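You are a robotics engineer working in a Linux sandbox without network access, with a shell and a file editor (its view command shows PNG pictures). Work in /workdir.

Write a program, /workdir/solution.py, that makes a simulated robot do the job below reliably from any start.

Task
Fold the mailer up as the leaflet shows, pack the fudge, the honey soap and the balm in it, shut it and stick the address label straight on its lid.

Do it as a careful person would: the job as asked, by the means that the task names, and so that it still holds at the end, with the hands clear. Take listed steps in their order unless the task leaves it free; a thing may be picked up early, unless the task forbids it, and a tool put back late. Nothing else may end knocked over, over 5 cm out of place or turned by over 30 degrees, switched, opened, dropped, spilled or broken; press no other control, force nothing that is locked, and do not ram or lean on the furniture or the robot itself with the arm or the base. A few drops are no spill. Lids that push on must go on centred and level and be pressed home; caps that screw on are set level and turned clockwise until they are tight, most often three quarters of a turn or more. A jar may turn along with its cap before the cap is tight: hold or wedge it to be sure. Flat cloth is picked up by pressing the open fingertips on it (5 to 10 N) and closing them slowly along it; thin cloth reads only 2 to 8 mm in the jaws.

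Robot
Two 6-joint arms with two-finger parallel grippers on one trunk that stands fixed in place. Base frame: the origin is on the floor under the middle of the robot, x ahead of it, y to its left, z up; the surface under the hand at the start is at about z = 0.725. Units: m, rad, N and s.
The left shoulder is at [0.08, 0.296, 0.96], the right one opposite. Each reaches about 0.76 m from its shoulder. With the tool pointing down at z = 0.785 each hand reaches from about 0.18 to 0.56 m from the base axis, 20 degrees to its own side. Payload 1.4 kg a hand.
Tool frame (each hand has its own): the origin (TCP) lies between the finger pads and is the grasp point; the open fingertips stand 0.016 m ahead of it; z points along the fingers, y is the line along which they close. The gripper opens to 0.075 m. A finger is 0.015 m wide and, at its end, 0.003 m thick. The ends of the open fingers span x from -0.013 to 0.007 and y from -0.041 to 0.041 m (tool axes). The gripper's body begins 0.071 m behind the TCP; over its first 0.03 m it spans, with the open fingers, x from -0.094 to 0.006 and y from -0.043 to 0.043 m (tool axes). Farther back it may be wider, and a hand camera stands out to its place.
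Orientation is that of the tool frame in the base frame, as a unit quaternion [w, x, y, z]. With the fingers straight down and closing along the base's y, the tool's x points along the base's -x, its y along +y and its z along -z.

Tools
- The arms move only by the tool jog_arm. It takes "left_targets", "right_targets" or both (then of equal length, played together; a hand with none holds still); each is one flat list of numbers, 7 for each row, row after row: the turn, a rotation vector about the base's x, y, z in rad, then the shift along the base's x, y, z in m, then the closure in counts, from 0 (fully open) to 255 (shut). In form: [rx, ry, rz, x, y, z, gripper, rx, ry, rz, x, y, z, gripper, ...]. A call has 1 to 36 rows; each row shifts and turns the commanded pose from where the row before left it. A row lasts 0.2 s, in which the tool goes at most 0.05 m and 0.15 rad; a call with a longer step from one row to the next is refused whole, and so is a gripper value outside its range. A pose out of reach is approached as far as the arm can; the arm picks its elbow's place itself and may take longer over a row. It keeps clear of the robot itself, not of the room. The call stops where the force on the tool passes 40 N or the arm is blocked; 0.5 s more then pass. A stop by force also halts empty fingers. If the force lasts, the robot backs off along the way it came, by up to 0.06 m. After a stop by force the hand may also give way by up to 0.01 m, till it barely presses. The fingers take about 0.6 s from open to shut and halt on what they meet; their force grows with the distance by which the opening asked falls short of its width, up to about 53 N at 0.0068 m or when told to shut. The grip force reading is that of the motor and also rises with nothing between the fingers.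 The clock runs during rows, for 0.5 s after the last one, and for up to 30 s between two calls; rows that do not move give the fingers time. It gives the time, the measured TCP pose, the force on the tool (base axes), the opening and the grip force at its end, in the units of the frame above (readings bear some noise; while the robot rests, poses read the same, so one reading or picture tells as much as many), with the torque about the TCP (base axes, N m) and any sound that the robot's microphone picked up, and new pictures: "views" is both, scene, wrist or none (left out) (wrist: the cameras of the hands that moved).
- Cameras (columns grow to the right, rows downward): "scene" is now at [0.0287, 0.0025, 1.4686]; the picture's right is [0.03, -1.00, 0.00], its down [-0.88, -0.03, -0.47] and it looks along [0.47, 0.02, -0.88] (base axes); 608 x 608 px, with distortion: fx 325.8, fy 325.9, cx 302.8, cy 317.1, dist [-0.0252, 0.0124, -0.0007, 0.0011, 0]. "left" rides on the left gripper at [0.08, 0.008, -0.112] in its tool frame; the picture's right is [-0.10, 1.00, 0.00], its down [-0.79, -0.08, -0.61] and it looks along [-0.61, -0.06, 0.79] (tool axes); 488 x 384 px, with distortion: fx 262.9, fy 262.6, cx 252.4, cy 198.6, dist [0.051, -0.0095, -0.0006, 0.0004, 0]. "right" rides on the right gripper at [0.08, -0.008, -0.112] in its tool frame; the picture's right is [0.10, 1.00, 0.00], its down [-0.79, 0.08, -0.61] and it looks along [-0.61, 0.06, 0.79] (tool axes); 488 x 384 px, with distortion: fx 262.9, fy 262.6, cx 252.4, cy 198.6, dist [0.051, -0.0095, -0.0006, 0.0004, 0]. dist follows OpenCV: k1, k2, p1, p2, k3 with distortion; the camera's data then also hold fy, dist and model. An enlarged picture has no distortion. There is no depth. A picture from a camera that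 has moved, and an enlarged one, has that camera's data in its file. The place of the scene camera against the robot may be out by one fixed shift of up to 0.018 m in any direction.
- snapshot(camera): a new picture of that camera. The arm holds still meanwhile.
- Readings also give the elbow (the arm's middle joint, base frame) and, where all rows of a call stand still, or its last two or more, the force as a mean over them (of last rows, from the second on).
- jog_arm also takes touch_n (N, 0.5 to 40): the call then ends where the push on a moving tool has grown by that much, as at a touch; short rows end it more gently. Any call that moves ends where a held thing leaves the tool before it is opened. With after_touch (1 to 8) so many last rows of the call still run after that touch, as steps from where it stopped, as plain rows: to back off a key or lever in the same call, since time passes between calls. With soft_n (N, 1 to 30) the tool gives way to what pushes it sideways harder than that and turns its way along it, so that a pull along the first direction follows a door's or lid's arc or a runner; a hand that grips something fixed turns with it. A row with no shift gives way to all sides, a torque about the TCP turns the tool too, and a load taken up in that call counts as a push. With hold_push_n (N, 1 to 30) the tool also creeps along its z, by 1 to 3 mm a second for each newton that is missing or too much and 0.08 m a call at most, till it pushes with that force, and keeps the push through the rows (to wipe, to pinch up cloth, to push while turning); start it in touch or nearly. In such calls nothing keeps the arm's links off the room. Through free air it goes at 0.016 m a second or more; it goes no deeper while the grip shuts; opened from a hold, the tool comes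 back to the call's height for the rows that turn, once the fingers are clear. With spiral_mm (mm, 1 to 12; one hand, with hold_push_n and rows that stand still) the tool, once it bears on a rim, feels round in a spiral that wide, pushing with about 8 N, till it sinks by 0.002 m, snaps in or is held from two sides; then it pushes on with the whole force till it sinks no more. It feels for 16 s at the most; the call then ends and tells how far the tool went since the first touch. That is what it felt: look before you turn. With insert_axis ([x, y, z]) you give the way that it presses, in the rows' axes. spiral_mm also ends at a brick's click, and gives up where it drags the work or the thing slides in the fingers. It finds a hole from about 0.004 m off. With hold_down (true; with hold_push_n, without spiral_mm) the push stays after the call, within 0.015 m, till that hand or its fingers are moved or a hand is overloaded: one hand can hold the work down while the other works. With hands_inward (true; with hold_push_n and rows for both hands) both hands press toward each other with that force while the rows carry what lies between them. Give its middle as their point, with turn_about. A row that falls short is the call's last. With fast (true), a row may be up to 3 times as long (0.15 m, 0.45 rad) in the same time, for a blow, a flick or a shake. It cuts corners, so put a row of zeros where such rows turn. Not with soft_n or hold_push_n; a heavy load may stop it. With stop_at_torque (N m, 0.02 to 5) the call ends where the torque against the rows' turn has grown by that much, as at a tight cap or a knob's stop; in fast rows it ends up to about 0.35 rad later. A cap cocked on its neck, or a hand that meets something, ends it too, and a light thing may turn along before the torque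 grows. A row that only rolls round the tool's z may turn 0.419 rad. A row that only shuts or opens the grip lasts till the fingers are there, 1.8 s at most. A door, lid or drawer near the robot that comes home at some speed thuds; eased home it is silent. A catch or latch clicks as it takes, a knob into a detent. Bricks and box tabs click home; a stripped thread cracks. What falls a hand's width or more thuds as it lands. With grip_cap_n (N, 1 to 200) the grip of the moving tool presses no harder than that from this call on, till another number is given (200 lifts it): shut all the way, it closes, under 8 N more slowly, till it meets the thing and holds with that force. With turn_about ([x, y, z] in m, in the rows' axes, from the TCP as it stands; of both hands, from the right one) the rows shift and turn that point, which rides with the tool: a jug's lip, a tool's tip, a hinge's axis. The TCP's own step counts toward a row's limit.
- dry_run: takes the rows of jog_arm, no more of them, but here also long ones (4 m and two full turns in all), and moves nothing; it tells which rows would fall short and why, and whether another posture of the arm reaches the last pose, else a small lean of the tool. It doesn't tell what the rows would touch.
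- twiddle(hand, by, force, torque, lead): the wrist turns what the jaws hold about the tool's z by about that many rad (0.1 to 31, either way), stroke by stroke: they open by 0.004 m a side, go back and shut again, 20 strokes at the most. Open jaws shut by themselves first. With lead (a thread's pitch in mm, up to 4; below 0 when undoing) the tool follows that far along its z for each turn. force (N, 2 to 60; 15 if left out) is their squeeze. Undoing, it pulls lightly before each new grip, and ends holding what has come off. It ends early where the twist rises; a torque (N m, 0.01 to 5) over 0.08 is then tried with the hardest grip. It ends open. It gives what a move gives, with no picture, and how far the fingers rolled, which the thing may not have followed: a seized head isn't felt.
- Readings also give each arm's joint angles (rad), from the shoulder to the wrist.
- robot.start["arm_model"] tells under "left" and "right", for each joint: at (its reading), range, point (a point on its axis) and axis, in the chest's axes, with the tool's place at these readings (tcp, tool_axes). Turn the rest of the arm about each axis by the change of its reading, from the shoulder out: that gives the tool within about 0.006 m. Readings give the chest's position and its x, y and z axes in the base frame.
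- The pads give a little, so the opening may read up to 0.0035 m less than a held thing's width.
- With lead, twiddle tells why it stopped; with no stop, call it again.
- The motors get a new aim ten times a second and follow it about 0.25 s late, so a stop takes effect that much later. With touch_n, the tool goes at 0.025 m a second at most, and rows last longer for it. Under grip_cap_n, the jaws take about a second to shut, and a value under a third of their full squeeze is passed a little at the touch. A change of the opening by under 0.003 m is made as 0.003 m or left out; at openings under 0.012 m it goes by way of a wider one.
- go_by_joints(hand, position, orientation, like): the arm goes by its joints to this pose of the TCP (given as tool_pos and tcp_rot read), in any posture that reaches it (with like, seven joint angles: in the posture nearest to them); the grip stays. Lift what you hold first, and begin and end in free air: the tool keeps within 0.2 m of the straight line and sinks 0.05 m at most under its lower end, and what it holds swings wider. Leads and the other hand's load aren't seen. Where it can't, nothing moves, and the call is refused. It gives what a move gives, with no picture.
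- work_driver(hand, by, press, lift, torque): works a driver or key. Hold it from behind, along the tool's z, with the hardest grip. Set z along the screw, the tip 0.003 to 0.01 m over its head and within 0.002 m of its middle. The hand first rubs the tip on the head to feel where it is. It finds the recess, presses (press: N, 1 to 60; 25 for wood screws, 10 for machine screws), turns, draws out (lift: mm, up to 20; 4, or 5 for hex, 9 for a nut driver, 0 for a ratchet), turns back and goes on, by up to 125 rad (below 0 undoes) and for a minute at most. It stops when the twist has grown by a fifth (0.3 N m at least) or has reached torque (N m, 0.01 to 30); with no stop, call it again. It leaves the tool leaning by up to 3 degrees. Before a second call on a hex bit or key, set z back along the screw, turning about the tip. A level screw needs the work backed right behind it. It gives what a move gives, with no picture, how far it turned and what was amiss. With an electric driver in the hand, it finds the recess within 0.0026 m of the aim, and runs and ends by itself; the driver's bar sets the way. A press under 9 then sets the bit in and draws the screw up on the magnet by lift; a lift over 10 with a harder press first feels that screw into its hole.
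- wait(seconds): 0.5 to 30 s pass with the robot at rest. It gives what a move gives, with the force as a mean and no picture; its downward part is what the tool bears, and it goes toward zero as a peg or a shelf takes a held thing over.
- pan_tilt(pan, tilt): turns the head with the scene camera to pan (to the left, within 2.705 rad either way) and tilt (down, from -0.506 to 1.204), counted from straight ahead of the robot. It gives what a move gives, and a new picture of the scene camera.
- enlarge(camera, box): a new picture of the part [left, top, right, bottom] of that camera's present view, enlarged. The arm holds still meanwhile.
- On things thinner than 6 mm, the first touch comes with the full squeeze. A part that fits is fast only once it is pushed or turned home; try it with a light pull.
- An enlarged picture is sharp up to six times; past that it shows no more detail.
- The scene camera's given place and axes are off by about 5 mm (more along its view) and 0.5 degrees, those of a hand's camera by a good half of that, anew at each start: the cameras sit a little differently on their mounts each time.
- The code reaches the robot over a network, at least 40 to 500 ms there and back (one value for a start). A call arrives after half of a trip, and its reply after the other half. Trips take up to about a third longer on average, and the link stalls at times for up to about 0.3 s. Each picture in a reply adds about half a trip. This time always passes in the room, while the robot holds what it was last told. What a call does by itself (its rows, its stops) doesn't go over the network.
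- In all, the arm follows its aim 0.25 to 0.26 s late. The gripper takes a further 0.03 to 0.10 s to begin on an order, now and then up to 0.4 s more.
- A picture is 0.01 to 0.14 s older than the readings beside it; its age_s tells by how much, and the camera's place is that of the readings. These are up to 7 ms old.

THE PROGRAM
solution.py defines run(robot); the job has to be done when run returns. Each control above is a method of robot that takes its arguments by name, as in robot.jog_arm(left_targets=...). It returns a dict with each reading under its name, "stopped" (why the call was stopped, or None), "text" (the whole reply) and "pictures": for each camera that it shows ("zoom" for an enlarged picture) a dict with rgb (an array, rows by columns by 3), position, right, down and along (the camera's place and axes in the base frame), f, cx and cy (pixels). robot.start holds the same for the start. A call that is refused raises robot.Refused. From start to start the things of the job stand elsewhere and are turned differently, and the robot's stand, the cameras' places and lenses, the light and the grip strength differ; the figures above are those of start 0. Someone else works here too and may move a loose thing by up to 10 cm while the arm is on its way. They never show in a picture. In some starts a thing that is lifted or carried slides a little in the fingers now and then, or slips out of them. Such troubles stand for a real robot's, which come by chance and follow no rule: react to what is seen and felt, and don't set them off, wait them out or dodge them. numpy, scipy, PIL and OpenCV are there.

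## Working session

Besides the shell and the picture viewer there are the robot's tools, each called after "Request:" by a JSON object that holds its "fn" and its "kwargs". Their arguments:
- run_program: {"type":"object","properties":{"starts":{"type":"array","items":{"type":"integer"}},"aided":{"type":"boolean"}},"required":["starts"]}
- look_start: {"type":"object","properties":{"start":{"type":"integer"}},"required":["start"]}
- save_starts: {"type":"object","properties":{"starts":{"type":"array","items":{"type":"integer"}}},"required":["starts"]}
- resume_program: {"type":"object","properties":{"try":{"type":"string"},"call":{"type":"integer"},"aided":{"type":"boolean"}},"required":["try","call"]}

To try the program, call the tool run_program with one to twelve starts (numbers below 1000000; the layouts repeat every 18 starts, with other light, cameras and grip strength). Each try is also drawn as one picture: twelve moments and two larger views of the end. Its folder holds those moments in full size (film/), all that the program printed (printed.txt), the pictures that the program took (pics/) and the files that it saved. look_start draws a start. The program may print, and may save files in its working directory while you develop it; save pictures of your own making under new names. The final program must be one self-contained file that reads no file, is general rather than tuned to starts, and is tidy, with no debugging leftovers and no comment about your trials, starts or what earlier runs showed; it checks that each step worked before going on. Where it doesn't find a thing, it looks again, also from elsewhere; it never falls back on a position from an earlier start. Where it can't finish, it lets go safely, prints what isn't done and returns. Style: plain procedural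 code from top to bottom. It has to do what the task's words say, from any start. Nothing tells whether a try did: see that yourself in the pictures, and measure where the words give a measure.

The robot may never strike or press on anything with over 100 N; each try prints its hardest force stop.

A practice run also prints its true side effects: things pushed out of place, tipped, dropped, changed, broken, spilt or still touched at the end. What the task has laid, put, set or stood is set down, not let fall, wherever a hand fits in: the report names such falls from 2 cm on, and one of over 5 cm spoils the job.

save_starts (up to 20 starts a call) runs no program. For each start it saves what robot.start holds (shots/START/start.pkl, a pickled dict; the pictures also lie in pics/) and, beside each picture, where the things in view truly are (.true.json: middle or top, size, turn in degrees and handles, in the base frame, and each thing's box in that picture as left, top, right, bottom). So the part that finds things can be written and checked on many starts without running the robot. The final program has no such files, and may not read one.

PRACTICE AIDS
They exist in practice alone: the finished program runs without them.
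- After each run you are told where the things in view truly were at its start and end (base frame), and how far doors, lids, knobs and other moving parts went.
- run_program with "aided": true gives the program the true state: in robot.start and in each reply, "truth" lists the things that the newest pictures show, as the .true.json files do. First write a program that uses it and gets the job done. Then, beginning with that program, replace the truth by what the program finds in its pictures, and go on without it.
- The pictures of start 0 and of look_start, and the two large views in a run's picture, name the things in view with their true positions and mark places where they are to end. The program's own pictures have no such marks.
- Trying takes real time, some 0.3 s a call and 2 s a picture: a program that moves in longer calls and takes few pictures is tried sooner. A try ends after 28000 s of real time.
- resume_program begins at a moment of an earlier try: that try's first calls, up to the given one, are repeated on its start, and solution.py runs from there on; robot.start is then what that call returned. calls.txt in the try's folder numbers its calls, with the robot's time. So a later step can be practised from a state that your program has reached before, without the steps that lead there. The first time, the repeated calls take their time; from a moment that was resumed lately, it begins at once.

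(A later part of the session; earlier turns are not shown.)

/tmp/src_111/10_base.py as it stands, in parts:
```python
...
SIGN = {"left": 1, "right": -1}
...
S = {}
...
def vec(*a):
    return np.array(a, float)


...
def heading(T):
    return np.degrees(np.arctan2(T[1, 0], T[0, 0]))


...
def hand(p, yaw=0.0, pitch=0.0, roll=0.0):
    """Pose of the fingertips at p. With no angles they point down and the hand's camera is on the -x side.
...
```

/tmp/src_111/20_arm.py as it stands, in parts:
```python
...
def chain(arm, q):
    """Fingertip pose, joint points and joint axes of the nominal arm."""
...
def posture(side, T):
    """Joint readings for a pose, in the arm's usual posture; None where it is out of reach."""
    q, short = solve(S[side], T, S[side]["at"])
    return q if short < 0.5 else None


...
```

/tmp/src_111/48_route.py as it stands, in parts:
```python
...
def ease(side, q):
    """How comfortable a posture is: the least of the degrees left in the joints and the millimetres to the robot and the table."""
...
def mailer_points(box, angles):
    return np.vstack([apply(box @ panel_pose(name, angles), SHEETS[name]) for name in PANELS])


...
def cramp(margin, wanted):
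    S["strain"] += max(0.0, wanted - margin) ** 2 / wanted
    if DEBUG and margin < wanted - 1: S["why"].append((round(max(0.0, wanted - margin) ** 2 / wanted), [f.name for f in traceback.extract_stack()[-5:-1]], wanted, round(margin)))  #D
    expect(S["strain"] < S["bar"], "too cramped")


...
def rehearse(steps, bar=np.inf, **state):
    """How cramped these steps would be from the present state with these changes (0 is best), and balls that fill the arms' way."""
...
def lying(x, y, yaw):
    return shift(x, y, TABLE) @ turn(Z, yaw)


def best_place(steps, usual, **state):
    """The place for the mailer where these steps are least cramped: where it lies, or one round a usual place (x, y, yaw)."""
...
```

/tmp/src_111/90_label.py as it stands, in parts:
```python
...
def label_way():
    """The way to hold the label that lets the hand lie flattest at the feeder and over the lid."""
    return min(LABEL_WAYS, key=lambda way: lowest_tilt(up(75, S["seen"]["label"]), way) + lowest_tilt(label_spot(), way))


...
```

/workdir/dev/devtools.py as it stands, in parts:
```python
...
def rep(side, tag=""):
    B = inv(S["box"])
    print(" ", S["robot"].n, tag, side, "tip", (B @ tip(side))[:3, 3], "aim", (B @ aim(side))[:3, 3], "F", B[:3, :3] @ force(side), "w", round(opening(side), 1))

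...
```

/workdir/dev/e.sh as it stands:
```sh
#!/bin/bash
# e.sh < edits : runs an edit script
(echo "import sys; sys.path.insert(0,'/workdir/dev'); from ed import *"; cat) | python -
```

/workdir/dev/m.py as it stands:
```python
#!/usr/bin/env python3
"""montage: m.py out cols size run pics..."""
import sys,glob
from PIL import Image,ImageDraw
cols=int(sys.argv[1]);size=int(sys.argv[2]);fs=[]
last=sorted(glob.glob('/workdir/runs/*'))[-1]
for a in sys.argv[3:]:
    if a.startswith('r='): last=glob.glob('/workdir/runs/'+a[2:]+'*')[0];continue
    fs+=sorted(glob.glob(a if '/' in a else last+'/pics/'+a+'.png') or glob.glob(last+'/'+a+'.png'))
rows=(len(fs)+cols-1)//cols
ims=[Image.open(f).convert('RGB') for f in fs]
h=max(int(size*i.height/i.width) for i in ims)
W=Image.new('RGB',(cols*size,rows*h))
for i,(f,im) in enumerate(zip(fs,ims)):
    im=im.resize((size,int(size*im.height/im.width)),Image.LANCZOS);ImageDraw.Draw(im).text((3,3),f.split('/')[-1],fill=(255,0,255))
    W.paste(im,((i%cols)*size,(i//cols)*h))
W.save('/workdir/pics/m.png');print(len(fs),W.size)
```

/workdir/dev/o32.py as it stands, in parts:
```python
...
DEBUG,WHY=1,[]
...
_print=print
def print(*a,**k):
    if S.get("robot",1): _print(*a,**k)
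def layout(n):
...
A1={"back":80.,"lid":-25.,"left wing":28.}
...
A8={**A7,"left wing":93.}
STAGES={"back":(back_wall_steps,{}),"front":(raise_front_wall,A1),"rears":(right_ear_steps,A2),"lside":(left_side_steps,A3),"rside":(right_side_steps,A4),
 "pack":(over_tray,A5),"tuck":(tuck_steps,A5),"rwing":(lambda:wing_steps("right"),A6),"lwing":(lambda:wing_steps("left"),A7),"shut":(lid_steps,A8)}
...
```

```bash
cd /workdir; cat src/45_track.py src/78_pack.py src/90_label.py
```

```text
# ---------------------------------------------------------------- following the mailer as it is folded

def rim_samples(outline, spacing=5.0):
    """Points along a panel's outline on both faces, with the outline's direction at each."""
    points, tangents = [], []
    for a, b in zip(outline, np.roll(outline, -1, 0)):
        count = int(np.linalg.norm(b - a) / spacing)
        for k in range(count):
            points += [(*(a + (b - a) * (k + 0.5) / count), w) for w in (0.0, CARD)]
            tangents += [(*unit(b - a), 0.0)] * 2
    return np.array(points), np.array(tangents)


RIMS = {name: rim_samples(panel[3]) for name, panel in PANELS.items()}


def corners(name, box, angles):
    outline = PANELS[name][3]
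    return apply(box @ panel_pose(name, angles), [(*p, w) for w in (0.0, CARD) for p in outline])


def silhouette(view, box, angles):
    mask = np.zeros(view["yellow"].shape, np.uint8)
    for name in PANELS:
        hull = cv2.convexHull(np.clip(project(view, corners(name, box, angles)), -4000, 4000).astype(np.float32))
        cv2.fillConvexPoly(mask, np.round(hull * 16).astype(np.int32), 1, shift=4)
    return mask


def placed_rims(box, angles):
    poses = {name: box @ panel_pose(name, angles) for name in PANELS}
    points = np.vstack([apply(poses[name], RIMS[name][0]) for name in PANELS])
    tangents = np.vstack([RIMS[name][1] @ poses[name][:3, :3].T for name in PANELS])
    middles = np.vstack([[apply(poses[name], RIMS[name][0].mean(0))] * len(RIMS[name][0]) for name in PANELS])
    return points, tangents, unit(points - middles)


def fit_mailer(view, box, angles, loose, reaches=(30, 20, 12, 8, 5, 3, 3)):
    """The pose, and the crease angles named in loose (with their spreads), that match the card's silhouette."""
    names = list(loose)
    spread = np.r_[20, 20, 8, [loose[name] for name in names]]

    def state(x):
        return box @ shift(x[0], x[1], 0) @ turn(Z, x[2]), {**angles, **{n: angles.get(n, 0.0) + d for n, d in zip(names, x[3:])}}

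    x = np.zeros(len(spread))
    for reach in reaches:
        points, tangents, outward = placed_rims(*state(x))
        spots, across, found = find_edges(view, points, outward, tangents, reach)
        model = project(view, points)
        rim = (sample(silhouette(view, *state(x)), model + 2.0 * across, 0) == 0) & (sample(unhidden(view), model, 0) == 1)
        found &= rim

        def miss(x):
            return ((project(view, placed_rims(*state(x))[0][found]) - spots[found]) * across[found]).sum(1)

        for _ in range(2):
            scale = max(0.7, (reach - 2) / 4)
            weight = 0.4 / scale / np.sqrt(1 + (miss(x) / scale) ** 2)
            x, _ = gauss_newton(lambda x: np.r_[weight * miss(x), x / spread], x, np.full(len(x), 0.01), 1)
    return state(x)


def mismatch(view, box, angles):
    """Card that is seen outside the model's silhouette and table that is seen inside it, as a share of the silhouette."""
    shape, rim = silhouette(view, box, angles), np.ones((7, 7), np.uint8)
    card = (view["yellow"] > 0.2) & (cv2.dilate(shape, rim) == 0) & on_table(view)
    return (card.sum() + (colour(view, "teal")[cv2.erode(shape, rim) == 1] > 0.5).sum()) / max(1, shape.sum())


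def on_table(view):
    """The pixels that show the table or what stands before it, but for the leaflet."""
    mask = np.zeros(view["yellow"].shape, np.uint8)
    table = np.c_[S["table"][:, 0], np.full(len(S["table"]), TABLE)]
    for points, value in ((table, 1), (S["things"].get("leaflet"), 0)):
        if points is not None:
            hull = cv2.convexHull(np.clip(project(view, points), -4000, 4000).astype(np.int32))
            cv2.fillConvexPoly(mask, hull, value)
            cv2.polylines(mask, [hull], True, 0, 25)
    return mask == 1


def search_mailer(view):
    """Where the mailer's present shape lies, after it has been moved a long way."""
    xs, best = np.arange(-420, 421, 4.0), (-np.inf, None)
    card = ((view["yellow"] > 0.2) & on_table(view)) - (colour(view, "teal") > 0.5).astype(np.float32)
    frame = shift(S["box"][:3, 3])
    flat = np.pad(from_above(view, card, frame, xs, xs), 40)
    for angle in range(-45, 46, 5):
        shape = from_above(view, silhouette(view, S["box"] @ turn(Z, angle), S["angles"]).astype(np.float32), frame, xs, xs)
        score = cv2.matchTemplate(flat, shape, cv2.TM_CCORR)
        i, j = np.unravel_index(score.argmax(), score.shape)
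        best = max(best, (score[i, j], shift(4.0 * (i - 40), 4.0 * (j - 40), 0) @ S["box"] @ turn(Z, angle)), key=lambda found: found[0])
    return best[1]


def locate_mailer(*others, **loose):
    """Updates the mailer's pose and creases from the scene camera. Where they fit badly, the other sets of angles are tried too."""
    def fitted(box, angles):
        spreads = {name: 8.0 for name, angle in angles.items() if angle and name not in S["firm"]}
        box, angles = fit_mailer(view, box, angles, {**spreads, **loose})
        return mismatch(view, box, angles), box, angles

    for search in (False, True):
        if search:
            S["box"] = search_mailer(snapshot("scene"))
        view = close_up(np.vstack([corners(name, S["box"], S["angles"]) for name in PANELS]), 16)
        best = fitted(S["box"], S["angles"])
        for other in others:
            if best[0] > 0.004:
                best = min(best, fitted(best[1], {**best[2], **other}), key=lambda found: found[0])
        print("   look", round(best[0], 4), search)  #D
        if best[0] < 0.06:
            break
    _, S["box"], S["angles"] = best
    if best[0] > 0.01: overlay("look%d" % S["robot"].n, view)  #D


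def look_at_mailer(*others, **loose):
    """As locate_mailer, within a step that cannot go on if the mailer has got away."""
    if not S["robot"]:
        return mind(S["box"])
    before = S["box"]
    locate_mailer(*others, **loose)
    far, angle = gap(before, S["box"])
    expect(far < 40 and angle < 20, "the mailer is not where it was")


# ---------------------------------------------------------------- the goods

GOODS = {  # length and width; across the mailer, where it comes down and where it ends; its lean and yaw there; the hand's pitches
    "fudge": (90, 48, -46, -46, -12, 0, (30, 26, 34)), "soap": (70, 45, 15, 15, 0, 0, (30, 26, 34)), "balm": (49, 49, 53, 46.5, 0, -90, (12, 5))}


def gripping(T, pitch):
    return T @ hand((0, 0, 7), 0, pitch)


def best_grasp(name, pitches):
    """How comfortable the left hand's best grasp across a good is, the good's pose facing that way, and the hand's pitch."""
    T, found = S["seen"][name], []
    tree = cKDTree(np.vstack([mailer_points(S["box"], S["angles"]), *(points for other, points in S["things"].items() if other != name)]))
    for (k, pitch), yaw in itertools.product(enumerate(pitches), range(0, 360, 30 if name == "balm" else 180)):
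        G = gripping(T @ turn(Z, yaw), pitch)
        qs = [posture("left", P) for P in (G, G @ shift(0, 0, -60), up(45, G))]
        if all(q is not None for q in qs):
            found.append((min(15, *(min(ease("left", q), room("left", q, OPEN, tree) + 5) for q in qs)) - 0.5 * k, T @ turn(Z, yaw), pitch))
    return max(found, key=lambda grasp: grasp[0], default=(-100, T, 0))


def pick_up(name, pitches):
    """Grips a good gently and lifts it a little. Gives the hand's pitch."""
    length, width = GOODS[name][:2]
    for _ in range(3):
        comfort, T, pitch = best_grasp(name, pitches)
        expect(comfort > -3, f"the {name} is out of reach")
        travel({"left": gripping(T, pitch) @ shift(0, 0, -60)}, OPEN)
        quality, seen = fit_thing(snapshot("left"), name, T, (4, 2, 1, 0.4))
        print("   hover", name, round(quality, 2), (inv(T) @ seen)[:3, 3], round(gap(T, seen)[1]), "pitch", pitch, "comfort", round(comfort))  #D
        if quality > 0.45 and gap(T, seen)[0] < 15:
            break
        park("left")
        if gap(shift(find(name)[:3, 3]), shift(T[:3, 3]))[0] < 4:
            seen = T
            travel({"left": gripping(T, pitch) @ shift(0, 0, -60)}, OPEN)
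            break
    S["picked"] = G = gripping(up(np.clip(TABLE - seen[2, 3], -6, 6) / 2, seen), pitch)
    go("left", G, speed=100, settle=1)
    go("left", width + 12.0)
    go("left", 0.0, grip_cap_n=6, settle=4)
    expect_grip("left", width - 0.5, 3.5, name)
    del S["things"][name]
    S["left"]["load"] = [(*apply(inv(gripping(np.eye(4), pitch)), (x * (length - width) / 2, 0, 9)), width / 2 + 3) for x in (-1, 1)]
    go("left", up(45, G), speed=100, settle=1)
    expect_grip("left", width - 0.5, 3.5, name)
    return pitch


def let_go(name):
    expect_grip("left", GOODS[name][1] - 0.5, 3.5, name)
    S["left"]["load"] = []
    go("left", GOODS[name][1] + 4.0, grip_cap_n=200, settle=1)


def out_of_the_way(points):
    """How far these points lie from where the mailer and the arms are to go: now, and later."""
    tree = cKDTree(points)
    return [(tree.query(balls[:, :3], distance_upper_bound=70)[0] - balls[:, 3]).min(initial=np.inf) for balls in S["busy"]]


def set_aside(name):
    """Moves a good to a free place from which it is easily packed."""
    def drawbacks(T):
        points = block(T, length, width, 18)
        lack = np.maximum(0, vec(45, 24, 24, 80) - [others.query(points)[0].min(), *out_of_the_way(points), on_top(T[:2, 3])])
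        return np.linalg.norm(T[:2, 3] - S["seen"][name][:2, 3] - (0, 60)) + lack ** 2 @ (2, 4, 0.3, 1)

    length, width = GOODS[name][:2]
    pitch = pick_up(name, (20, 10, 30, 0, 40, 50, -15, -30))
    others = cKDTree(np.vstack([*S["things"].values(), mailer_points(S["box"], S["angles"])]))
    spots = [lying(*spot) for spot in itertools.product(range(210, 600, 30), range(240, 680, 30), (0, 45, -45, 90)) if on_top(spot) > 55]
    for T in sorted(spots, key=drawbacks):
        if min(leeway("left", gripping(up(h, T), p)) for p in (pitch, GOODS[name][6][0]) for h in (0, 60)) > 8:
            break
    points = block(T, length, width, 18)
    print("   drawbacks", round(drawbacks(T)), np.round(out_of_the_way(points)), round(others.query(points)[0].min()))  #D
    expect(others.query(points)[0].min() > 15 and drawbacks(T) < 4000, f"there is no free place for the {name}")
    G = gripping(T, pitch)
    travel({"left": up(45, G)})
    go("left", up(1, G), speed=60, settle=1)
    let_go(name)
    go("left", (G @ shift(0, 0, -60), OPEN))
    S["seen"][name], S["things"][name] = T, points
    print("   aside", name, T[:2, 3], round(heading(T)))  #D
    park("left")


def packed(name, v, w):
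    """The pose of a good in the mailer, this far to the left and this high above the floor."""
    _, width, _, _, lean, yaw, _ = GOODS[name]
    return S["box"] @ shift(6, v, CARD + w + width / 2 * np.sin(np.radians(abs(lean)))) @ turn(X, lean) @ turn(Z, yaw)


def over_tray():
    for name, (_, _, start, _, _, _, pitches) in GOODS.items():
        travel({"left": gripping(packed(name, start, 95), pitches[0])}, 48.0)
        go("left", gripping(packed(name, start, 2), pitches[0]))


def seen_inside(name, v):
    """Where (u, v) in the mailer a good lies that should be about this far to the left. The card casts a yellow light on it."""
    view, tint = close_up(apply(S["box"], [(u, v, 30) for u in (-60, 60) for v in (-95, 95)])), THINGS[name][0]
    view["rgb"] = view["rgb"] * np.float32((0.9, 1, 1.35))
    colour(view, tint)
    cv2.fillConvexPoly(view[tint], cv2.convexHull(project(view, corners("front", S["box"], S["angles"])).astype(np.int32)), np.nan)
    quality, T = fit_thing(view, name, S["box"] @ shift(4, v, CARD), (6, 4, 2, 1, 0.4))
    print("   inside", name, round(quality, 2), (inv(S["box"]) @ T)[:2, 3], round(heading(inv(S["box"]) @ T)))  #D
    expect(quality > 0.33, f"the {name} is not seen in its place")
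    return apply(inv(S["box"]), T[:3, 3])[:2]


def set_down(name, held):
    """Slides the held good to its place on the floor and leaves it there."""
    end = GOODS[name][3]
    lead("left", packed(name, end, 2) @ held, speed=30, settle=1)
    st("down", "left")  #D
    let_go(name)
    S["inside"].add(name)
    go("left", aim("left") @ shift(0, 0, -20), packed(name, end, 95) @ held, speed=80)


def close_up_to_fudge():
    """Pushes the soap against the fudge, which leaves room for the balm."""
    def pusher(v, w):
        return S["box"] @ hand((5, v, CARD + w), 0, 30)

    go("left", (pusher(50, 95), 0.0), pusher(50, 8), speed=100, settle=1)
    lead("left", pusher(50, 8), settle=1)
    for _ in range(2):
        lead("left", pusher(27.5, 8), speed=40, settle=1)
    go("left", pusher(40, 10), pusher(40, 95), speed=100)


def put_right(name):
    """Looks where a packed good lies, and shifts it if a wing or the tuck flap would come down on it."""
    length, width, _, end, _, _, pitches = GOODS[name]
    held = gripping(np.eye(4), pitches[0])
    for tries in range(3):
        park("left")
        look_at_mailer()
        u, v = seen_inside(name, 0 if name == "soap" else end)
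        goods(name)  #D
        if name == "soap" or (u - length / 2 > -47 and abs(end) - 5 < abs(v) < 74.5 - width / 2):
            return
        expect(tries < 2, f"the {name} lies in the lid's way")
        there = shift((u - 5) * S["box"][:3, 0]) @ packed(name, v, 0) @ held
        travel({"left": up(95, there)}, width + 10.0)
        go("left", up(25, there), speed=80, settle=1)
        lead("left", there, speed=50, settle=1)
        go("left", 0.0, grip_cap_n=6, settle=4)
        set_down(name, held)


def put_in(name):
    """Sets a good down in its place in the mailer, after a look at how it sits in the hand."""
    _, width, start, _, _, _, pitches = GOODS[name]
    find(name)
    if best_grasp(name, pitches)[0] < 3:
        set_aside(name)
    held = gripping(np.eye(4), pick_up(name, pitches))
    travel({"left": packed(name, start, 95) @ held})
    expect_grip("left", width - 0.5, 3.5, name)
    if name != "balm":
        quality, seen = fit_thing(snapshot("left"), name, tip("left") @ inv(held), (4, 2, 1, 0.4))
        along, _, rise = (held @ inv(tip("left")) @ seen)[:3, 3]
        print("   in hand", name, round(quality, 2), (held @ inv(tip("left")) @ seen)[:3, 3]); goods("held")  #D
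        held = shift(-along, 0, -np.clip(rise, -3, 3) / 2) @ held if quality > 0.4 else held
    go("left", packed(name, start, 80) @ held, packed(name, start, 30) @ held, speed=80, settle=1)
    for w in (30, 2):
        lead("left", packed(name, start, w) @ held, speed=40, settle=1)
    set_down(name, held)
    if name == "soap":
        close_up_to_fudge()


def pack(name):
    if name not in S["inside"]:
        put_in(name)
    put_right(name)


# ---------------------------------------------------------------- the label

LABEL_WAYS = [(swing, flip) for flip, swings in ((-1, (-30, -15, 0, -45, 15)), (1, (30, 45, 15, 60, 0))) for swing in swings]


def label_spot():
    return S["box"] @ shift(0, -18, 65.7)


def pinching(label, way, tilt, bent):
    """The fingers round the label's free end, tilted by one angle while that end is bent up by another."""
    swing, flip = way
    end = apply(turn(Y, bent, (-16, 0, 0)), (-42.5, 0, 0))
    return label @ shift(end) @ turn(Y, tilt) @ shift(12, 0, 0) @ turn(Z, swing) @ turn(X, 90 * flip) @ hand((0, 0, 0), 0, 90)


def lowest_tilt(label, way):
    for tilt in range(15, 61, 5):
        G = pinching(label, way, tilt, 0)
        if all(leeway("right", T) > 4 for T in (G, up(55, G), shift(-28 * label[:3, 0]) @ G)):
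            return tilt
    return 200


def label_way():
    """The way to hold the label that lets the hand lie flattest at the feeder and over the lid."""
    return min(LABEL_WAYS, key=lambda way: lowest_tilt(up(75, S["seen"]["label"]), way) + lowest_tilt(label_spot(), way))


def take_label():
    """Pinches the end that stands out from the feeder and peels the label off. Gives the way it is held."""
    label, way = up(75, find("label")), label_way()
    tilt = lowest_tilt(label, way)
    expect(tilt < 90, "the label is out of reach")
    width = 2 * (12 * np.tan(np.radians(tilt)) + 6)
    travel({"right": up(50, shift(-28 * label[:3, 0]) @ pinching(label, way, tilt, 0))}, width)
    view = snapshot("right")
    quality, seen = fit_thing(view, "label", up(-75, label), (2, 1, 0.4))
    print("   hover label", round(quality, 2), (inv(label) @ up(75, seen))[:3, 3], way, tilt, lowest_tilt(label_spot(), way)); cv2.imwrite("label_hover.png", view["rgb"][..., ::-1].astype(np.uint8))  #D
    G = pinching(label, way, tilt, 0)
    go("right", shift(-28 * label[:3, 0]) @ G, G, speed=60, settle=1)
    lead("right", G, settle=1)
    lab("around")  #D
    go("right", *[(pinching(label, way, tilt, tilt * s), width * (1 - s)) for s in (0.25, 0.5, 0.75, 1)], settle=3, grip_cap_n=200)
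    go("right", up(55, pinching(label, way, tilt, tilt)), speed=40, settle=1)
    lab("lifted")  #D
    return way


def lay_label(way):
    """Lays the label on the lid, far end first. The left hand pins it while the right one lets go, then presses it on all over."""
    def holding(slope, height):
        return spot @ shift(42.5, 0, height) @ turn(Y, slope) @ shift(-58.5, 0, 0) @ turn(Y, -slope) @ shift(16, 0, 0) @ pinching(np.eye(4), way, tilt, tilt)

    spot = label_spot()
    tilt = lowest_tilt(spot, way)
    droop = tilt + 7
    travel({"right": holding(droop, 20)})
    lead("right", holding(droop, 6), settle=1)
    lab("above")  #D
    go("right", *[holding(s, 0) for s in np.linspace(droop, 1, 5)], speed=25, settle=1)
    hold("left", spot @ hand((15, 5, 0), -60, 25), 8)
    lab("pinned")  #D
    go("right", 8.0, settle=2)
    go("right", shift(-25 * spot[:3, 0]) @ aim("right"), speed=20, settle=1)
    go("right", up(60, shift(-10 * spot[:3, 0]) @ aim("right")))
    park("right")
    ease_off("left", rise=5)
    lab("left")  #D
    for u, v in ((12, 0), (-12, 0), (-12, 20), (12, 20), (12, -20), (-12, -20)):
        dab = spot @ hand((u, v, 0), -90, 15)
        go("left", (up(14, dab), 42.0), up(4, dab), settle=1)
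        bear_down("left", dab, 10)
        go("left", up(2, tip("left")), up(14, tip("left")), speed=60)
    go("left", up(60, aim("left")))
    park("left")
    lab("pressed")  #D
```

```bash
cd /workdir; cat > dev/o42.py <<'E'
exec(open('/workdir/dev/o32.py').read().split('if __name__=="__main__":\n    layout')[0])
layout(0)
for p,yaw,pitch in [((300,480,980),20,0),((300,480,980),20,15),((300,480,980),20,25),((320,480,950),25,20),((330,490,960),30,20),((320,500,970),35,25),((300,500,950),35,15)]:
    q=posture("left",hand(p,yaw,pitch)); lo,hi=S["left"]["range"].T
    print(p,yaw,pitch,round(ease("left",q),1),np.degrees(np.minimum(q-lo,hi-q)).round(), chain(S["left"],q)[1][2:4].round().tolist())
E
python dev/o42.py; python dev/o24.py | head -18 | cut -c1-200
```

```text
(300, 480, 980) 20 0 6.7 [113. 102.  81.   7.  88. 103.] [[135.0, 352.0, 1214.0], [341.0, 495.0, 1236.0]]
(300, 480, 980) 20 15 22.6 [111.  89.  76.  23.  84. 101.] [[80.0, 315.0, 1224.0], [281.0, 467.0, 1239.0]]
(300, 480, 980) 20 25 33.2 [109.  80.  65.  33.  80. 100.] [[47.0, 289.0, 1221.0], [242.0, 448.0, 1232.0]]
(320, 480, 950) 25 20 35.5 [113.  88.  67.  36.  84. 108.] [[76.0, 311.0, 1224.0], [281.0, 457.0, 1206.0]]
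(330, 490, 960) 30 20 33.4 [113.  91.  72.  33.  86. 113.] [[86.0, 318.0, 1224.0], [291.0, 465.0, 1216.0]]
(320, 500, 970) 35 25 37.3 [110.  85.  68.  37.  87. 115.] [[66.0, 305.0, 1224.0], [265.0, 459.0, 1221.0]]
(300, 500, 950) 35 15 30.0 [108.  92.  72.  30.  87. 113.] [[88.0, 324.0, 1223.0], [282.0, 485.0, 1209.0]]
0 mailer [406. -31.] 0.0 label [ 464. -336.] -33.0 fudge [550 192] 158  soap [380 367] -55 balm [502 295] 175
1 mailer [337.  -8.] -25.0 label [ 413. -265.] -17.0 fudge [491 413] 173  soap [326 395] 41 balm [422 311] -79
2 mailer [371. -30.] 20.0 label [ 325. -293.] -32.0 fudge [318 319] 156  soap [419 416] 41 balm [516 304] -77
3 mailer [ 273. -121.] -7.0 label [ 340. -417.] -28.0 fudge [429 136] -81  soap [207 241] 128 balm [360 410] 176
4 mailer [419.  44.] -5.0 label [ 572. -241.] 29.0 fudge [510 509] 154  soap [605 284] 11 balm [405 397] 101
5 mailer [306. -28.] -30.0 label [ 359. -339.] -20.0 fudge [445 267] 16  soap [288 272] 141 balm [500 152] 79
6 mailer [248.  53.] -12.0 label [ 489. -233.] -26.0 fudge [497 289] -84  soap [257 349] 101 balm [320 455] 98
7 mailer [317. -15.] 2.0 label [ 557. -433.] 36.0 fudge [572 225] -130  soap [409 222] 0 balm [288 313] -154
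8 mailer [393.  75.] -26.0 label [ 494. -265.] -31.0 fudge [512 471] -160  soap [350 381] -101 balm [550 348] 62
9 mailer [238. 126.] -17.0 label [ 390. -190.] -34.0 fudge [485 291] -143  soap [392 468] -57 balm [295 441] 144
10 mailer [356.  37.] 3.0 label [ 521. -294.] -21.0 fudge [516 345] 92  soap [426 271] 115 balm [246 252] 143
11 mailer [336. -63.] 9.0 label [ 537. -329.] 15.0 fudge [367 269] 179  soap [537 207] -98 balm [405 376] -27
12 mailer [326.  -1.] 9.0 label [ 389. -358.] 37.0 fudge [499 432] 77  soap [437 315] 29 balm [325 306] -103
13 mailer [360. -66.] 25.0 label [ 426. -395.] 14.0 fudge [376 374] -60  soap [568 225] 23 balm [228 334] 83
14 mailer [ 449. -126.] 14.0 label [ 586. -429.] 15.0 fudge [533 338] -161  soap [599 113] -142 balm [445 208] 59
15 mailer [299.  44.] -16.0 label [ 301. -318.] 33.0 fudge [525 278] -86  soap [402 307] -36 balm [206 425] 22
16 mailer [351.  -7.] -25.0 label [ 371. -367.] 16.0 fudge [506 278] 34  soap [253 307] 83 balm [331 482] 98
17 mailer [371.  65.] -16.0 label [ 368. -361.] 2.0 fudge [630 260] 62  soap [499 432] 93 balm [287 353] 31
```

```bash
cd /workdir; dev/e.sh <<'E'
rep("hand((300, SIGN[side] * 480, 980), yaw=SIGN[side] * 20)", "hand((300, SIGN[side] * 480, 980), SIGN[side] * 20, 15)")
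rep("""cramp(4 * S["tree"].query(mailer_points(box, S["angles"]), distance_upper_bound=20)[0].min(), 60)""", """cramp(40 * S["tree"].query(mailer_points(box, S["angles"]), distance_upper_bound=20)[0].min(), 640)""")
E
sed -i 's/^A1=.*/A1={"back":86.,"lid":-28.,"left wing":28.,"left back ear":-25.,"right back ear":-25.}/; s/^A2=.*/A2={**A1,"front":82.,"back":78.,"left front ear":-14.,"right front ear":-14.}/' dev/o32.py
cat > dev/o43.py <<'E'
exec(open('/workdir/dev/o32.py').read().split('if __name__=="__main__":\n    layout')[0])
DEBUG=0
US={"back":(315,-14,3),"tray":(385,11,0),"front":(385,11,0),"rears":(385,11,0),"lside":(395,11,0),"rside":(400,11,0),"pack":(392,15,0),"tuck":(392,12,0),"rwing":(356,42,0),"lwing":(368,-18,0),"shut":(368,-18,0)}
STAGES["tray"]=(tray_steps,A1); STAGES["shut"]=(last_steps,A8)
for n in map(int,sys.argv[1].split(",")):
    layout(n); out=[]; t0=time.time()
    for name in (sys.argv[2:] or US):
        steps,A=STAGES[name]; S["angles"]=dict(A)
        if name=="shut": S["way"]=label_way()
        DEBUG=0; g=best_place(steps,vec(*US[name]),things=dict(S["things"])); moved=g is not S["box"]; S["box"]=g
        DEBUG=1; c=rehearse(steps,box=g)[0]
        out.append(f"{name}{'>' if moved else '='}{g[0,3]:.0f},{g[1,3]:.0f},{heading(g):.0f}:{c:.0f}"+(str([(w[0],w[1][1:3],w[2],w[3]) if len(w)>2 else w for w in sorted(WHY,reverse=True)[:2]]) if c>60 else ""))
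    _print(n,round(time.time()-t0)," ".join(out),flush=True)
E
(python dev/o43.py 9,1,15,8,0,10,12,16 > /tmp/a1.txt 2>&1 &) ; python dev/o43.py 6,2,4,5,11,17,14 > /tmp/a2.txt 2>&1; sleep 20; cat /tmp/a1.txt /tmp/a2.txt
```

```text
9 39 back>299,46,3:0 tray>401,59,0:5735[(479, ['raise_front_wall', 'look_at_mailer'], 640, 86), (479, ['raise_front_wall', 'look_at_mailer'], 640, 86)] front>385,119,0:0 rears>385,155,0:0 lside>443,107,16:0 rside>456,155,0:0 pack>392,15,0:0 tuck=392,15,0:0 rwing>380,126,0:0 lwing=380,126,0:0 shut>408,-18,0:0
1 22 back>315,-14,3:0 tray>417,59,0:60[(20, ['raise_side', 'move'], 15, -2), (20, ['go', 'move'], 15, -3)] front=417,59,0:0 rears>369,59,0:0 lside>395,47,0:0 rside>400,95,4:0 pack=400,95,4:0 tuck=400,95,4:0 rwing=400,95,4:0 lwing=400,95,4:0 shut>408,-18,0:0
15 21 back>315,34,3:0 tray>377,59,0:31 front=377,59,0:0 rears>385,95,0:0 lside>395,35,0:0 rside>400,59,0:0 pack=400,59,0:0 tuck=400,59,0:0 rwing=400,59,0:0 lwing=400,59,0:0 shut=400,59,0:2
8 12 back>315,-14,3:0 tray>385,59,0:2 front=385,59,0:0 rears=385,59,0:0 lside=385,59,0:1 rside=385,59,0:1 pack=385,59,0:0 tuck=385,59,0:0 rwing=385,59,0:0 lwing=385,59,0:0 shut>408,-18,0:0
6 18 back>315,-14,3:0 tray>377,59,0:54 front=377,59,0:0 rears>385,83,0:0 lside>395,11,0:0 rside>400,11,-12:0 pack=400,11,-12:0 tuck=400,11,-12:0 rwing>380,66,0:0 lwing=380,66,0:0 shut=380,66,0:0
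2 8 back>315,10,3:0 tray>385,59,4:0 front=385,59,4:0 rears=385,59,4:0 lside=385,59,4:0 rside=385,59,4:0 pack=385,59,4:0 tuck=385,59,4:0 rwing=385,59,4:0 lwing=385,59,4:0 shut=385,59,4:2
4 17 back>315,-14,3:0 tray>393,95,8:0 front=393,95,8:0 rears=393,95,8:0 lside=393,95,8:0 rside=393,95,8:0 pack=393,95,8:0 tuck=393,95,8:0 rwing=393,95,8:0 lwing=393,95,8:0 shut>376,-54,0:0
5 6 back>315,-14,3:0 tray>385,23,0:0 front=385,23,0:0 rears=385,23,0:0 lside=385,23,0:0 rside=385,23,0:0 pack=385,23,0:0 tuck=385,23,0:0 rwing=385,23,0:0 lwing=385,23,0:0 shut=385,23,0:0
11 4 back=336,-63,9:0 tray>385,11,0:0 front=385,11,0:0 rears=385,11,0:0 lside=385,11,0:0 rside=385,11,0:0 pack=385,11,0:0 tuck=385,11,0:0 rwing=385,11,0:0 lwing=385,11,0:0 shut=385,11,0:0
17 20 back>315,-14,3:0 tray>393,83,8:0 front=393,83,8:0 rears=393,83,8:0 lside=393,83,8:0 rside=393,83,8:0 pack=393,83,8:0 tuck=393,83,8:0 rwing=393,83,8:0 lwing=393,83,8:0 shut=393,83,8:0
14 7 back>331,-14,3:0 tray>401,11,0:0 front=401,11,0:0 rears=401,11,0:0 lside=401,11,0:0 rside=401,11,0:0 pack=401,11,0:0 tuck=401,11,0:0 rwing=401,11,0:0 lwing=401,11,0:0 shut=401,11,0:0
```

```bash
cd /workdir; cat /tmp/a1.txt | tail -4; cat > dev/o44.py <<'E'
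exec(open('/workdir/dev/o32.py').read().split('if __name__=="__main__":\n    layout')[0])
layout(9); S["angles"]=dict(A1)
for p in [(385,119,0),(417,155,0),(417,130,0),(430,140,8),(400,140,0),(440,120,16),(400,120,16),(350,120,0),(330,100,-16),(350,120,-16)]:
    c=rehearse(tray_steps,box=lying(*p))[0]; print(p,round(min(c,99999)),[(w[0],w[1][:3],w[2],w[3]) if len(w)>2 else w for w in sorted(WHY,reverse=True)[:3]])
E
python dev/o44.py
```

```text
8 12 back>315,-14,3:0 tray>385,59,0:2 front=385,59,0:0 rears=385,59,0:0 lside=385,59,0:1 rside=385,59,0:1 pack=385,59,0:0 tuck=385,59,0:0 rwing=385,59,0:0 lwing=385,59,0:0 shut>408,-18,0:0
0 8 back>315,-14,3:0 tray>385,23,0:0 front=385,23,0:0 rears=385,23,0:0 lside=385,23,0:0 rside=385,23,0:0 pack=385,23,0:0 tuck=385,23,0:0 rwing=385,23,0:0 lwing=385,23,0:0 shut=385,23,0:0
10 7 back=356,37,3:0 tray>385,23,0:0 front=385,23,0:0 rears=385,23,0:0 lside=385,23,0:0 rside=385,23,0:0 pack=385,23,0:0 tuck=385,23,0:0 rwing=385,23,0:0 lwing=385,23,0:0 shut=385,23,0:0
12 11 back=326,-1,9:0 tray>385,47,0:0 front=385,47,0:0 rears=385,47,0:0 lside=385,47,0:0 rside=385,47,0:0 pack=385,47,0:0 tuck=385,47,0:0 rwing=385,47,0:0 lwing=385,47,0:0 shut>376,-54,0:0
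(385, 119, 0) 99999 [(999, 'the left hand cannot reach [370. 351. 906.]'), (34, ['fold_ear', 'go', 'move'], 15, -7), (15, ['fold_ear', 'lead', 'move'], 15, 0)]
(417, 155, 0) 99999 [(999, 'the left hand cannot reach [504. 325. 802.]'), (12, ['fold_ear', 'go', 'move'], 15, 1), (2, ['travel', 'go', 'move'], 15, 10)]
(417, 130, 0) 99999 [(999, 'the left hand cannot reach [504. 300. 802.]'), (32, ['fold_ear', 'go', 'move'], 15, -7), (15, ['fold_ear', 'lead', 'move'], 15, 0)]
(430, 140, 8) 99999 [(999, 'the right hand cannot reach [555.  21. 816.]'), (20, ['fold_ear', 'lead', 'move'], 15, -2), (4, ['fold_ear', 'go', 'move'], 15, 7)]
(400, 140, 0) 99999 [(999, 'the left hand cannot reach [487. 310. 802.]'), (11, ['fold_ear', 'go', 'move'], 15, 2), (1, ['fold_ear', 'lead', 'move'], 15, 11)]
(440, 120, 16) 99999 [(999, 'the right hand cannot reach [580.  19. 816.]'), (58, ['fold_ear', 'lead', 'move'], 15, -14), (55, ['fold_ear', 'lead', 'move'], 15, -14)]
(400, 120, 16) 99999 [(999, 'the right hand cannot reach [540.  19. 816.]'), (51, ['fold_ear', 'lead', 'move'], 15, -13), (31, ['fold_ear', 'lead', 'move'], 15, -7)]
(350, 120, 0) 99999 [(999, 'the left hand cannot reach [335. 352. 906.]'), (129, ['raise_front_wall', 'go', 'move'], 6, -22), (72, ['raise_front_wall', 'lead', 'move'], 6, -15)]
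(330, 100, -16) 99999 [(999, 'the left hand cannot reach [460. 240. 802.]'), (451, ['raise_front_wall', 'lead', 'move'], 6, -46), (451, ['raise_front_wall', 'go', 'move'], 6, -46)]
(350, 120, -16) 99999 [(999, 'the left hand cannot reach [480. 260. 802.]'), (451, ['fold_ear', 'go', 'move'], 6, -46), (423, ['raise_front_wall', 'lead', 'move'], 6, -44)]
```

```bash
cd /workdir; grep -h "hover label\|LAB" runs/100_start0/log.txt runs/110_start5/log.txt | cut -c1-200; grep -h "^   ear " runs/110_start*/log.txt runs/10[0-9]_start*/log.txt | sed -E 's/ T [0-9]+ .*//; s/ +/ /g' | python -c "
import sys,re,numpy as np
o=[]
for l in sys.stdin:
    v=list(map(float,re.findall(r'-?\d+\.?\d*',l))); o.append((l[5],'F' if v[0]<0 else 'B',round(float(np.linalg.norm(np.subtract(v[:3],v[3:6]))))))
for k in sorted({x[:2] for x in o}): print(k,[x[2] for x in o if x[:2]==k])"; ls runs/110_start5/*.png; python dev/m.py 4 390 r=110_start5 label_hover 'lab_*'
```

```text
   hover label 0.68 [-4.6 -3.   3. ] (-15, -1) 15 30
   LAB 580 around [-0.9  0.2  1.5] 18.8 (array([ 110. , -329.9,   75.5]), -24, 0, [0.799, 0.801])
   LAB 583 lifted [ 2.2  1.5 -1.4] 0.4 (array([ 109. , -330. ,  121.5]), -24, 22, [0.831, 0.861])
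   LAB 586 above [-0.4 -2.4  1.8] 0.4 (array([  7.4, -21.1,  96.5]), 0, 36, [0.797, 0.845])
   LAB 591 pinned [ 0.3 -2.6  0.4] 0.4 (array([  3.3, -20.7,  71.5]), 0, 2, [0.789, 0.804])
   LAB 599 left [ 0.5 -0.4 -0.3] 8.6 (array([  2.3, -20.9,  65.5]), 0, 2, [0.788, 0.791])
   LAB 623 pressed [ 0.2 -1.   0.4] 8.6 (array([  2.3, -20.9,  65.5]), 0, 2, [0.788, 0.791])
   hover label 0.81 [-1.9 -1.7  2.7] (-15, -1) 45 40
   LAB 682 around [-0.7  0.6  1. ] 37.6 (array([  61.3, -370.3,   75.5]), -8, 0, [0.799, 0.801])
   LAB 685 lifted [-0.6  1.1 -2.6] 0.4 (array([  58.2, -370. ,  112.5]), -8, 49, [0.805, 0.87])
   LAB 688 above [-0.3  0.6  1.6] 0.4 (array([ 14.1, -18.5,  98.5]), 0, 46, [0.793, 0.854])
   LAB 693 pinned [-1.1 -2.9  0.7] 0.4 (array([  8.3, -19.7,  73.5]), 0, 2, [0.788, 0.807])
   LAB 701 left [-1.5  0.5 -1.7] 8.8 (array([  5.1, -19.4,  64.5]), 0, 2, [0.787, 0.791])
   LAB 728 pressed [ 0.2  0.6 -0.6] 8.8 (array([  5.1, -19.4,  64.5]), 0, 2, [0.787, 0.791])
('L', 'B') [6, 2, 1, 3, 4, 3, 3, 3, 3, 5, 6, 41, 3, 5, 32, 26, 28, 4]
('L', 'F') [4, 6, 7, 4, 5, 3, 6, 4, 4, 5, 4, 9, 6, 3, 4, 4, 8, 8]
('R', 'B') [2, 2, 3, 2, 3, 3, 3, 3, 3, 3, 4, 4]
('R', 'F') [6, 4, 4, 5, 6, 5, 5, 3, 5, 8, 4, 5]
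runs/110_start5/film.png
runs/110_start5/lab_above.png
runs/110_start5/lab_around.png
runs/110_start5/lab_left.png
runs/110_start5/lab_lifted.png
runs/110_start5/lab_pinned.png
runs/110_start5/lab_pressed.png
runs/110_start5/label_hover.png
runs/110_start5/look465.png
runs/110_start5/under.png
7 (1560, 780)
```

View /workdir/pics/m.png

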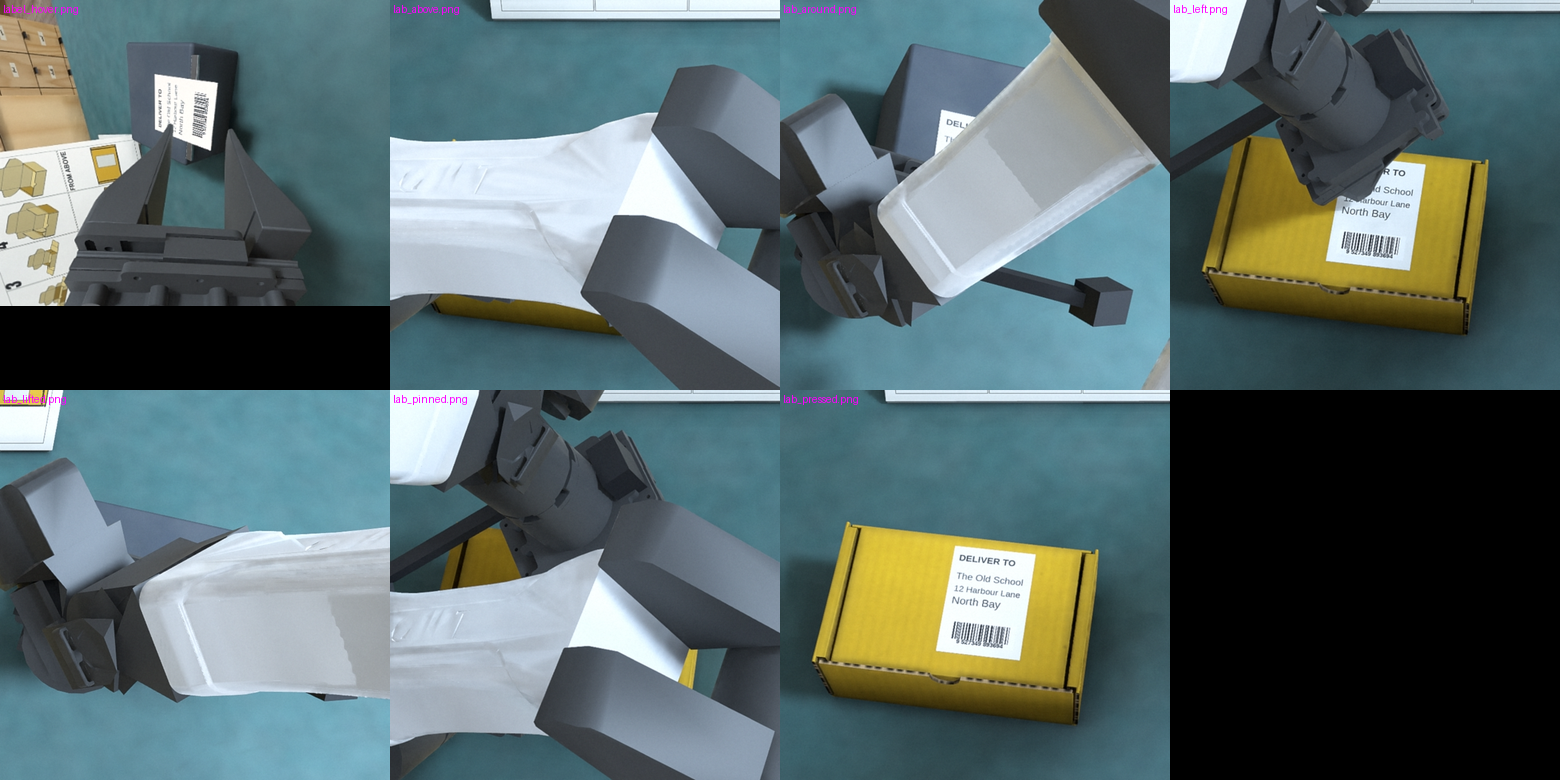

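```bash
cd /workdir; grep "^   ear L" runs/110_start*/log.txt runs/10[0-9]_start*/log.txt | sed -E 's/ +/ /g; s/box\[[^]]*\],-?[0-9]+,[0-9]+//; s/runs.//; s/.log.txt//' | grep -v "L \[ \?-" | cut -c1-200
```

```text
110_start3: ear L [41.7 54.8 35.6] aim[47.1 55.4 36.9] F[-1.4 0.6 1.3] w0.0 T 359  B=68 F=90 Lbe=149 Lfe=87 Lw=41 Rbe=86 Rfe=87
110_start5: ear L [43.5 55.2 36.8] aim[45.6 55.5 37.7] F[-1.8 0.9 1.4] w0.0 T 367  B=68 F=90 Lbe=150 Lfe=87 Lw=29 Rbe=86 Rfe=86
100_start0: ear L [50.5 55.8 38.7] aim[50.3 56.3 38.5] F[-1. 1.5 2.6] w0.0 T 297  B=62 F=90 Lbe=151 Lfe=86 Lw=29 Rbe=87 Rfe=88
100_start1: ear L [49.1 56.4 38.3] aim[51.6 56.5 37.9] F[1.5 0.4 0. ] w0.0 T 304  B=62 F=90 Lbe=151 Lfe=89 Lw=32 Rbe=86 Rfe=84
100_start2: ear L [47.1 56.6 37.7] aim[50.1 57.7 39.6] F[-1.7 2.4 1.2] w0.0 T 333  B=62 F=89 Lbe=149 Lfe=86 Lw=26 Rbe=84 Rfe=87
100_start4: ear L [50.3 56.4 37.5] aim[53.3 55.6 37. ] F[-1.4 1.9 1.9] w0.0 T 307  B=61 F=90 Lbe=151 Lfe=86 Lw=26 Rbe=86 Rfe=86
100_start7: ear L [48.6 55.5 37.8] aim[51.5 54.2 38.5] F[-2. 2.2 1.8] w0.0 T 287  B=62 F=90 Lbe=150 Lfe=85 Lw=29 Rbe=85 Rfe=86
101_start7: ear L [50.1 55.3 38.7] aim[52.9 53.5 38.7] F[-1.9 1.6 1.5] w0.0 T 286  B=61 F=90 Lbe=151 Lfe=86 Lw=29 Rbe=85 Rfe=86
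104_start7: ear L [50.2 55.2 39.1] aim[53.2 54.1 39.1] F[-2. 1.4 1.9] w0.0 T 309  B=61 F=90 Lbe=151 Lfe=87 Lw=29 Rbe=85 Rfe=86
105_start7: ear L [49.5 56. 38.1] aim[53.2 53.3 38.7] F[-2.2 2.5 1.8] w0.0 T 309  B=62 F=90 Lbe=151 Lfe=86 Lw=29 Rbe=85 Rfe=86
106_start10: ear L [46.2 55.1 37.2] aim[51.8 55.8 37.9] F[-1.6 0.6 1.1] w0.0 T 438  B=64 F=90 Lbe=151 Lfe=87 Lw=26 Rbe=85 Rfe=86
106_start10: ear L [38.7 65. 28.1] aim[30. 31.3 50.3] F[-2.9 20.4 6. ] w0.0 T 526  F=86 Lbe=96 Lfe=114 Li=30 Lo=91 Lt=44 Rbe=81 Rfe=85 Ro=8 Rt=1
106_start6: ear L [45.5 54.5 37.7] aim[48.5 54.7 37. ] F[-1.9 0.7 2.3] w0.0 T 415  B=63 F=88 Lbe=150 Lfe=85 Lw=30 Rbe=85 Rfe=83
106_start8: ear L [47.9 54.7 38.1] aim[52.4 55.6 35.4] F[0.2 0.7 1.5] w0.0 T 339  B=62 F=90 Lbe=148 Lfe=88 Lw=30 Rbe=83 Rfe=86
106_start8: ear L [37.9 61.7 29.2] aim[32.3 36.3 48.3] F[-1.5 18.1 4.1] w0.0 T 440  F=86 Lbe=97 Lfe=126 Li=35 Lo=92 Lt=36 Rbe=76 Rfe=83 Ro=7 Rt=1
106_start9: ear L [54. 57.2 38.6] aim[30.3 45.6 36.8] F[ 0.8 10.3 7.1] w0.0 T 477  B=63 F=90 Lbe=126 Lfe=84 Lw=71 Rbe=85 Rfe=85
106_start9: ear L [43.2 60.4 31.8] aim[41.5 37.3 47.6] F[-3.4 14.5 3.2] w0.0 T 596  F=87 Lbe=94 Lfe=106 Li=56 Lw=35 Lo=91 Lt=31 Rbe=83 Rfe=80 Ro=5
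107_start8: ear L [42. 56. 33.8] aim[42.9 59.3 32.3] F[-1.1 0.9 1.7] w0.0 T 397  B=69 F=90 Lbe=150 Lfe=86 Lw=34 Rbe=86 Rfe=85
```

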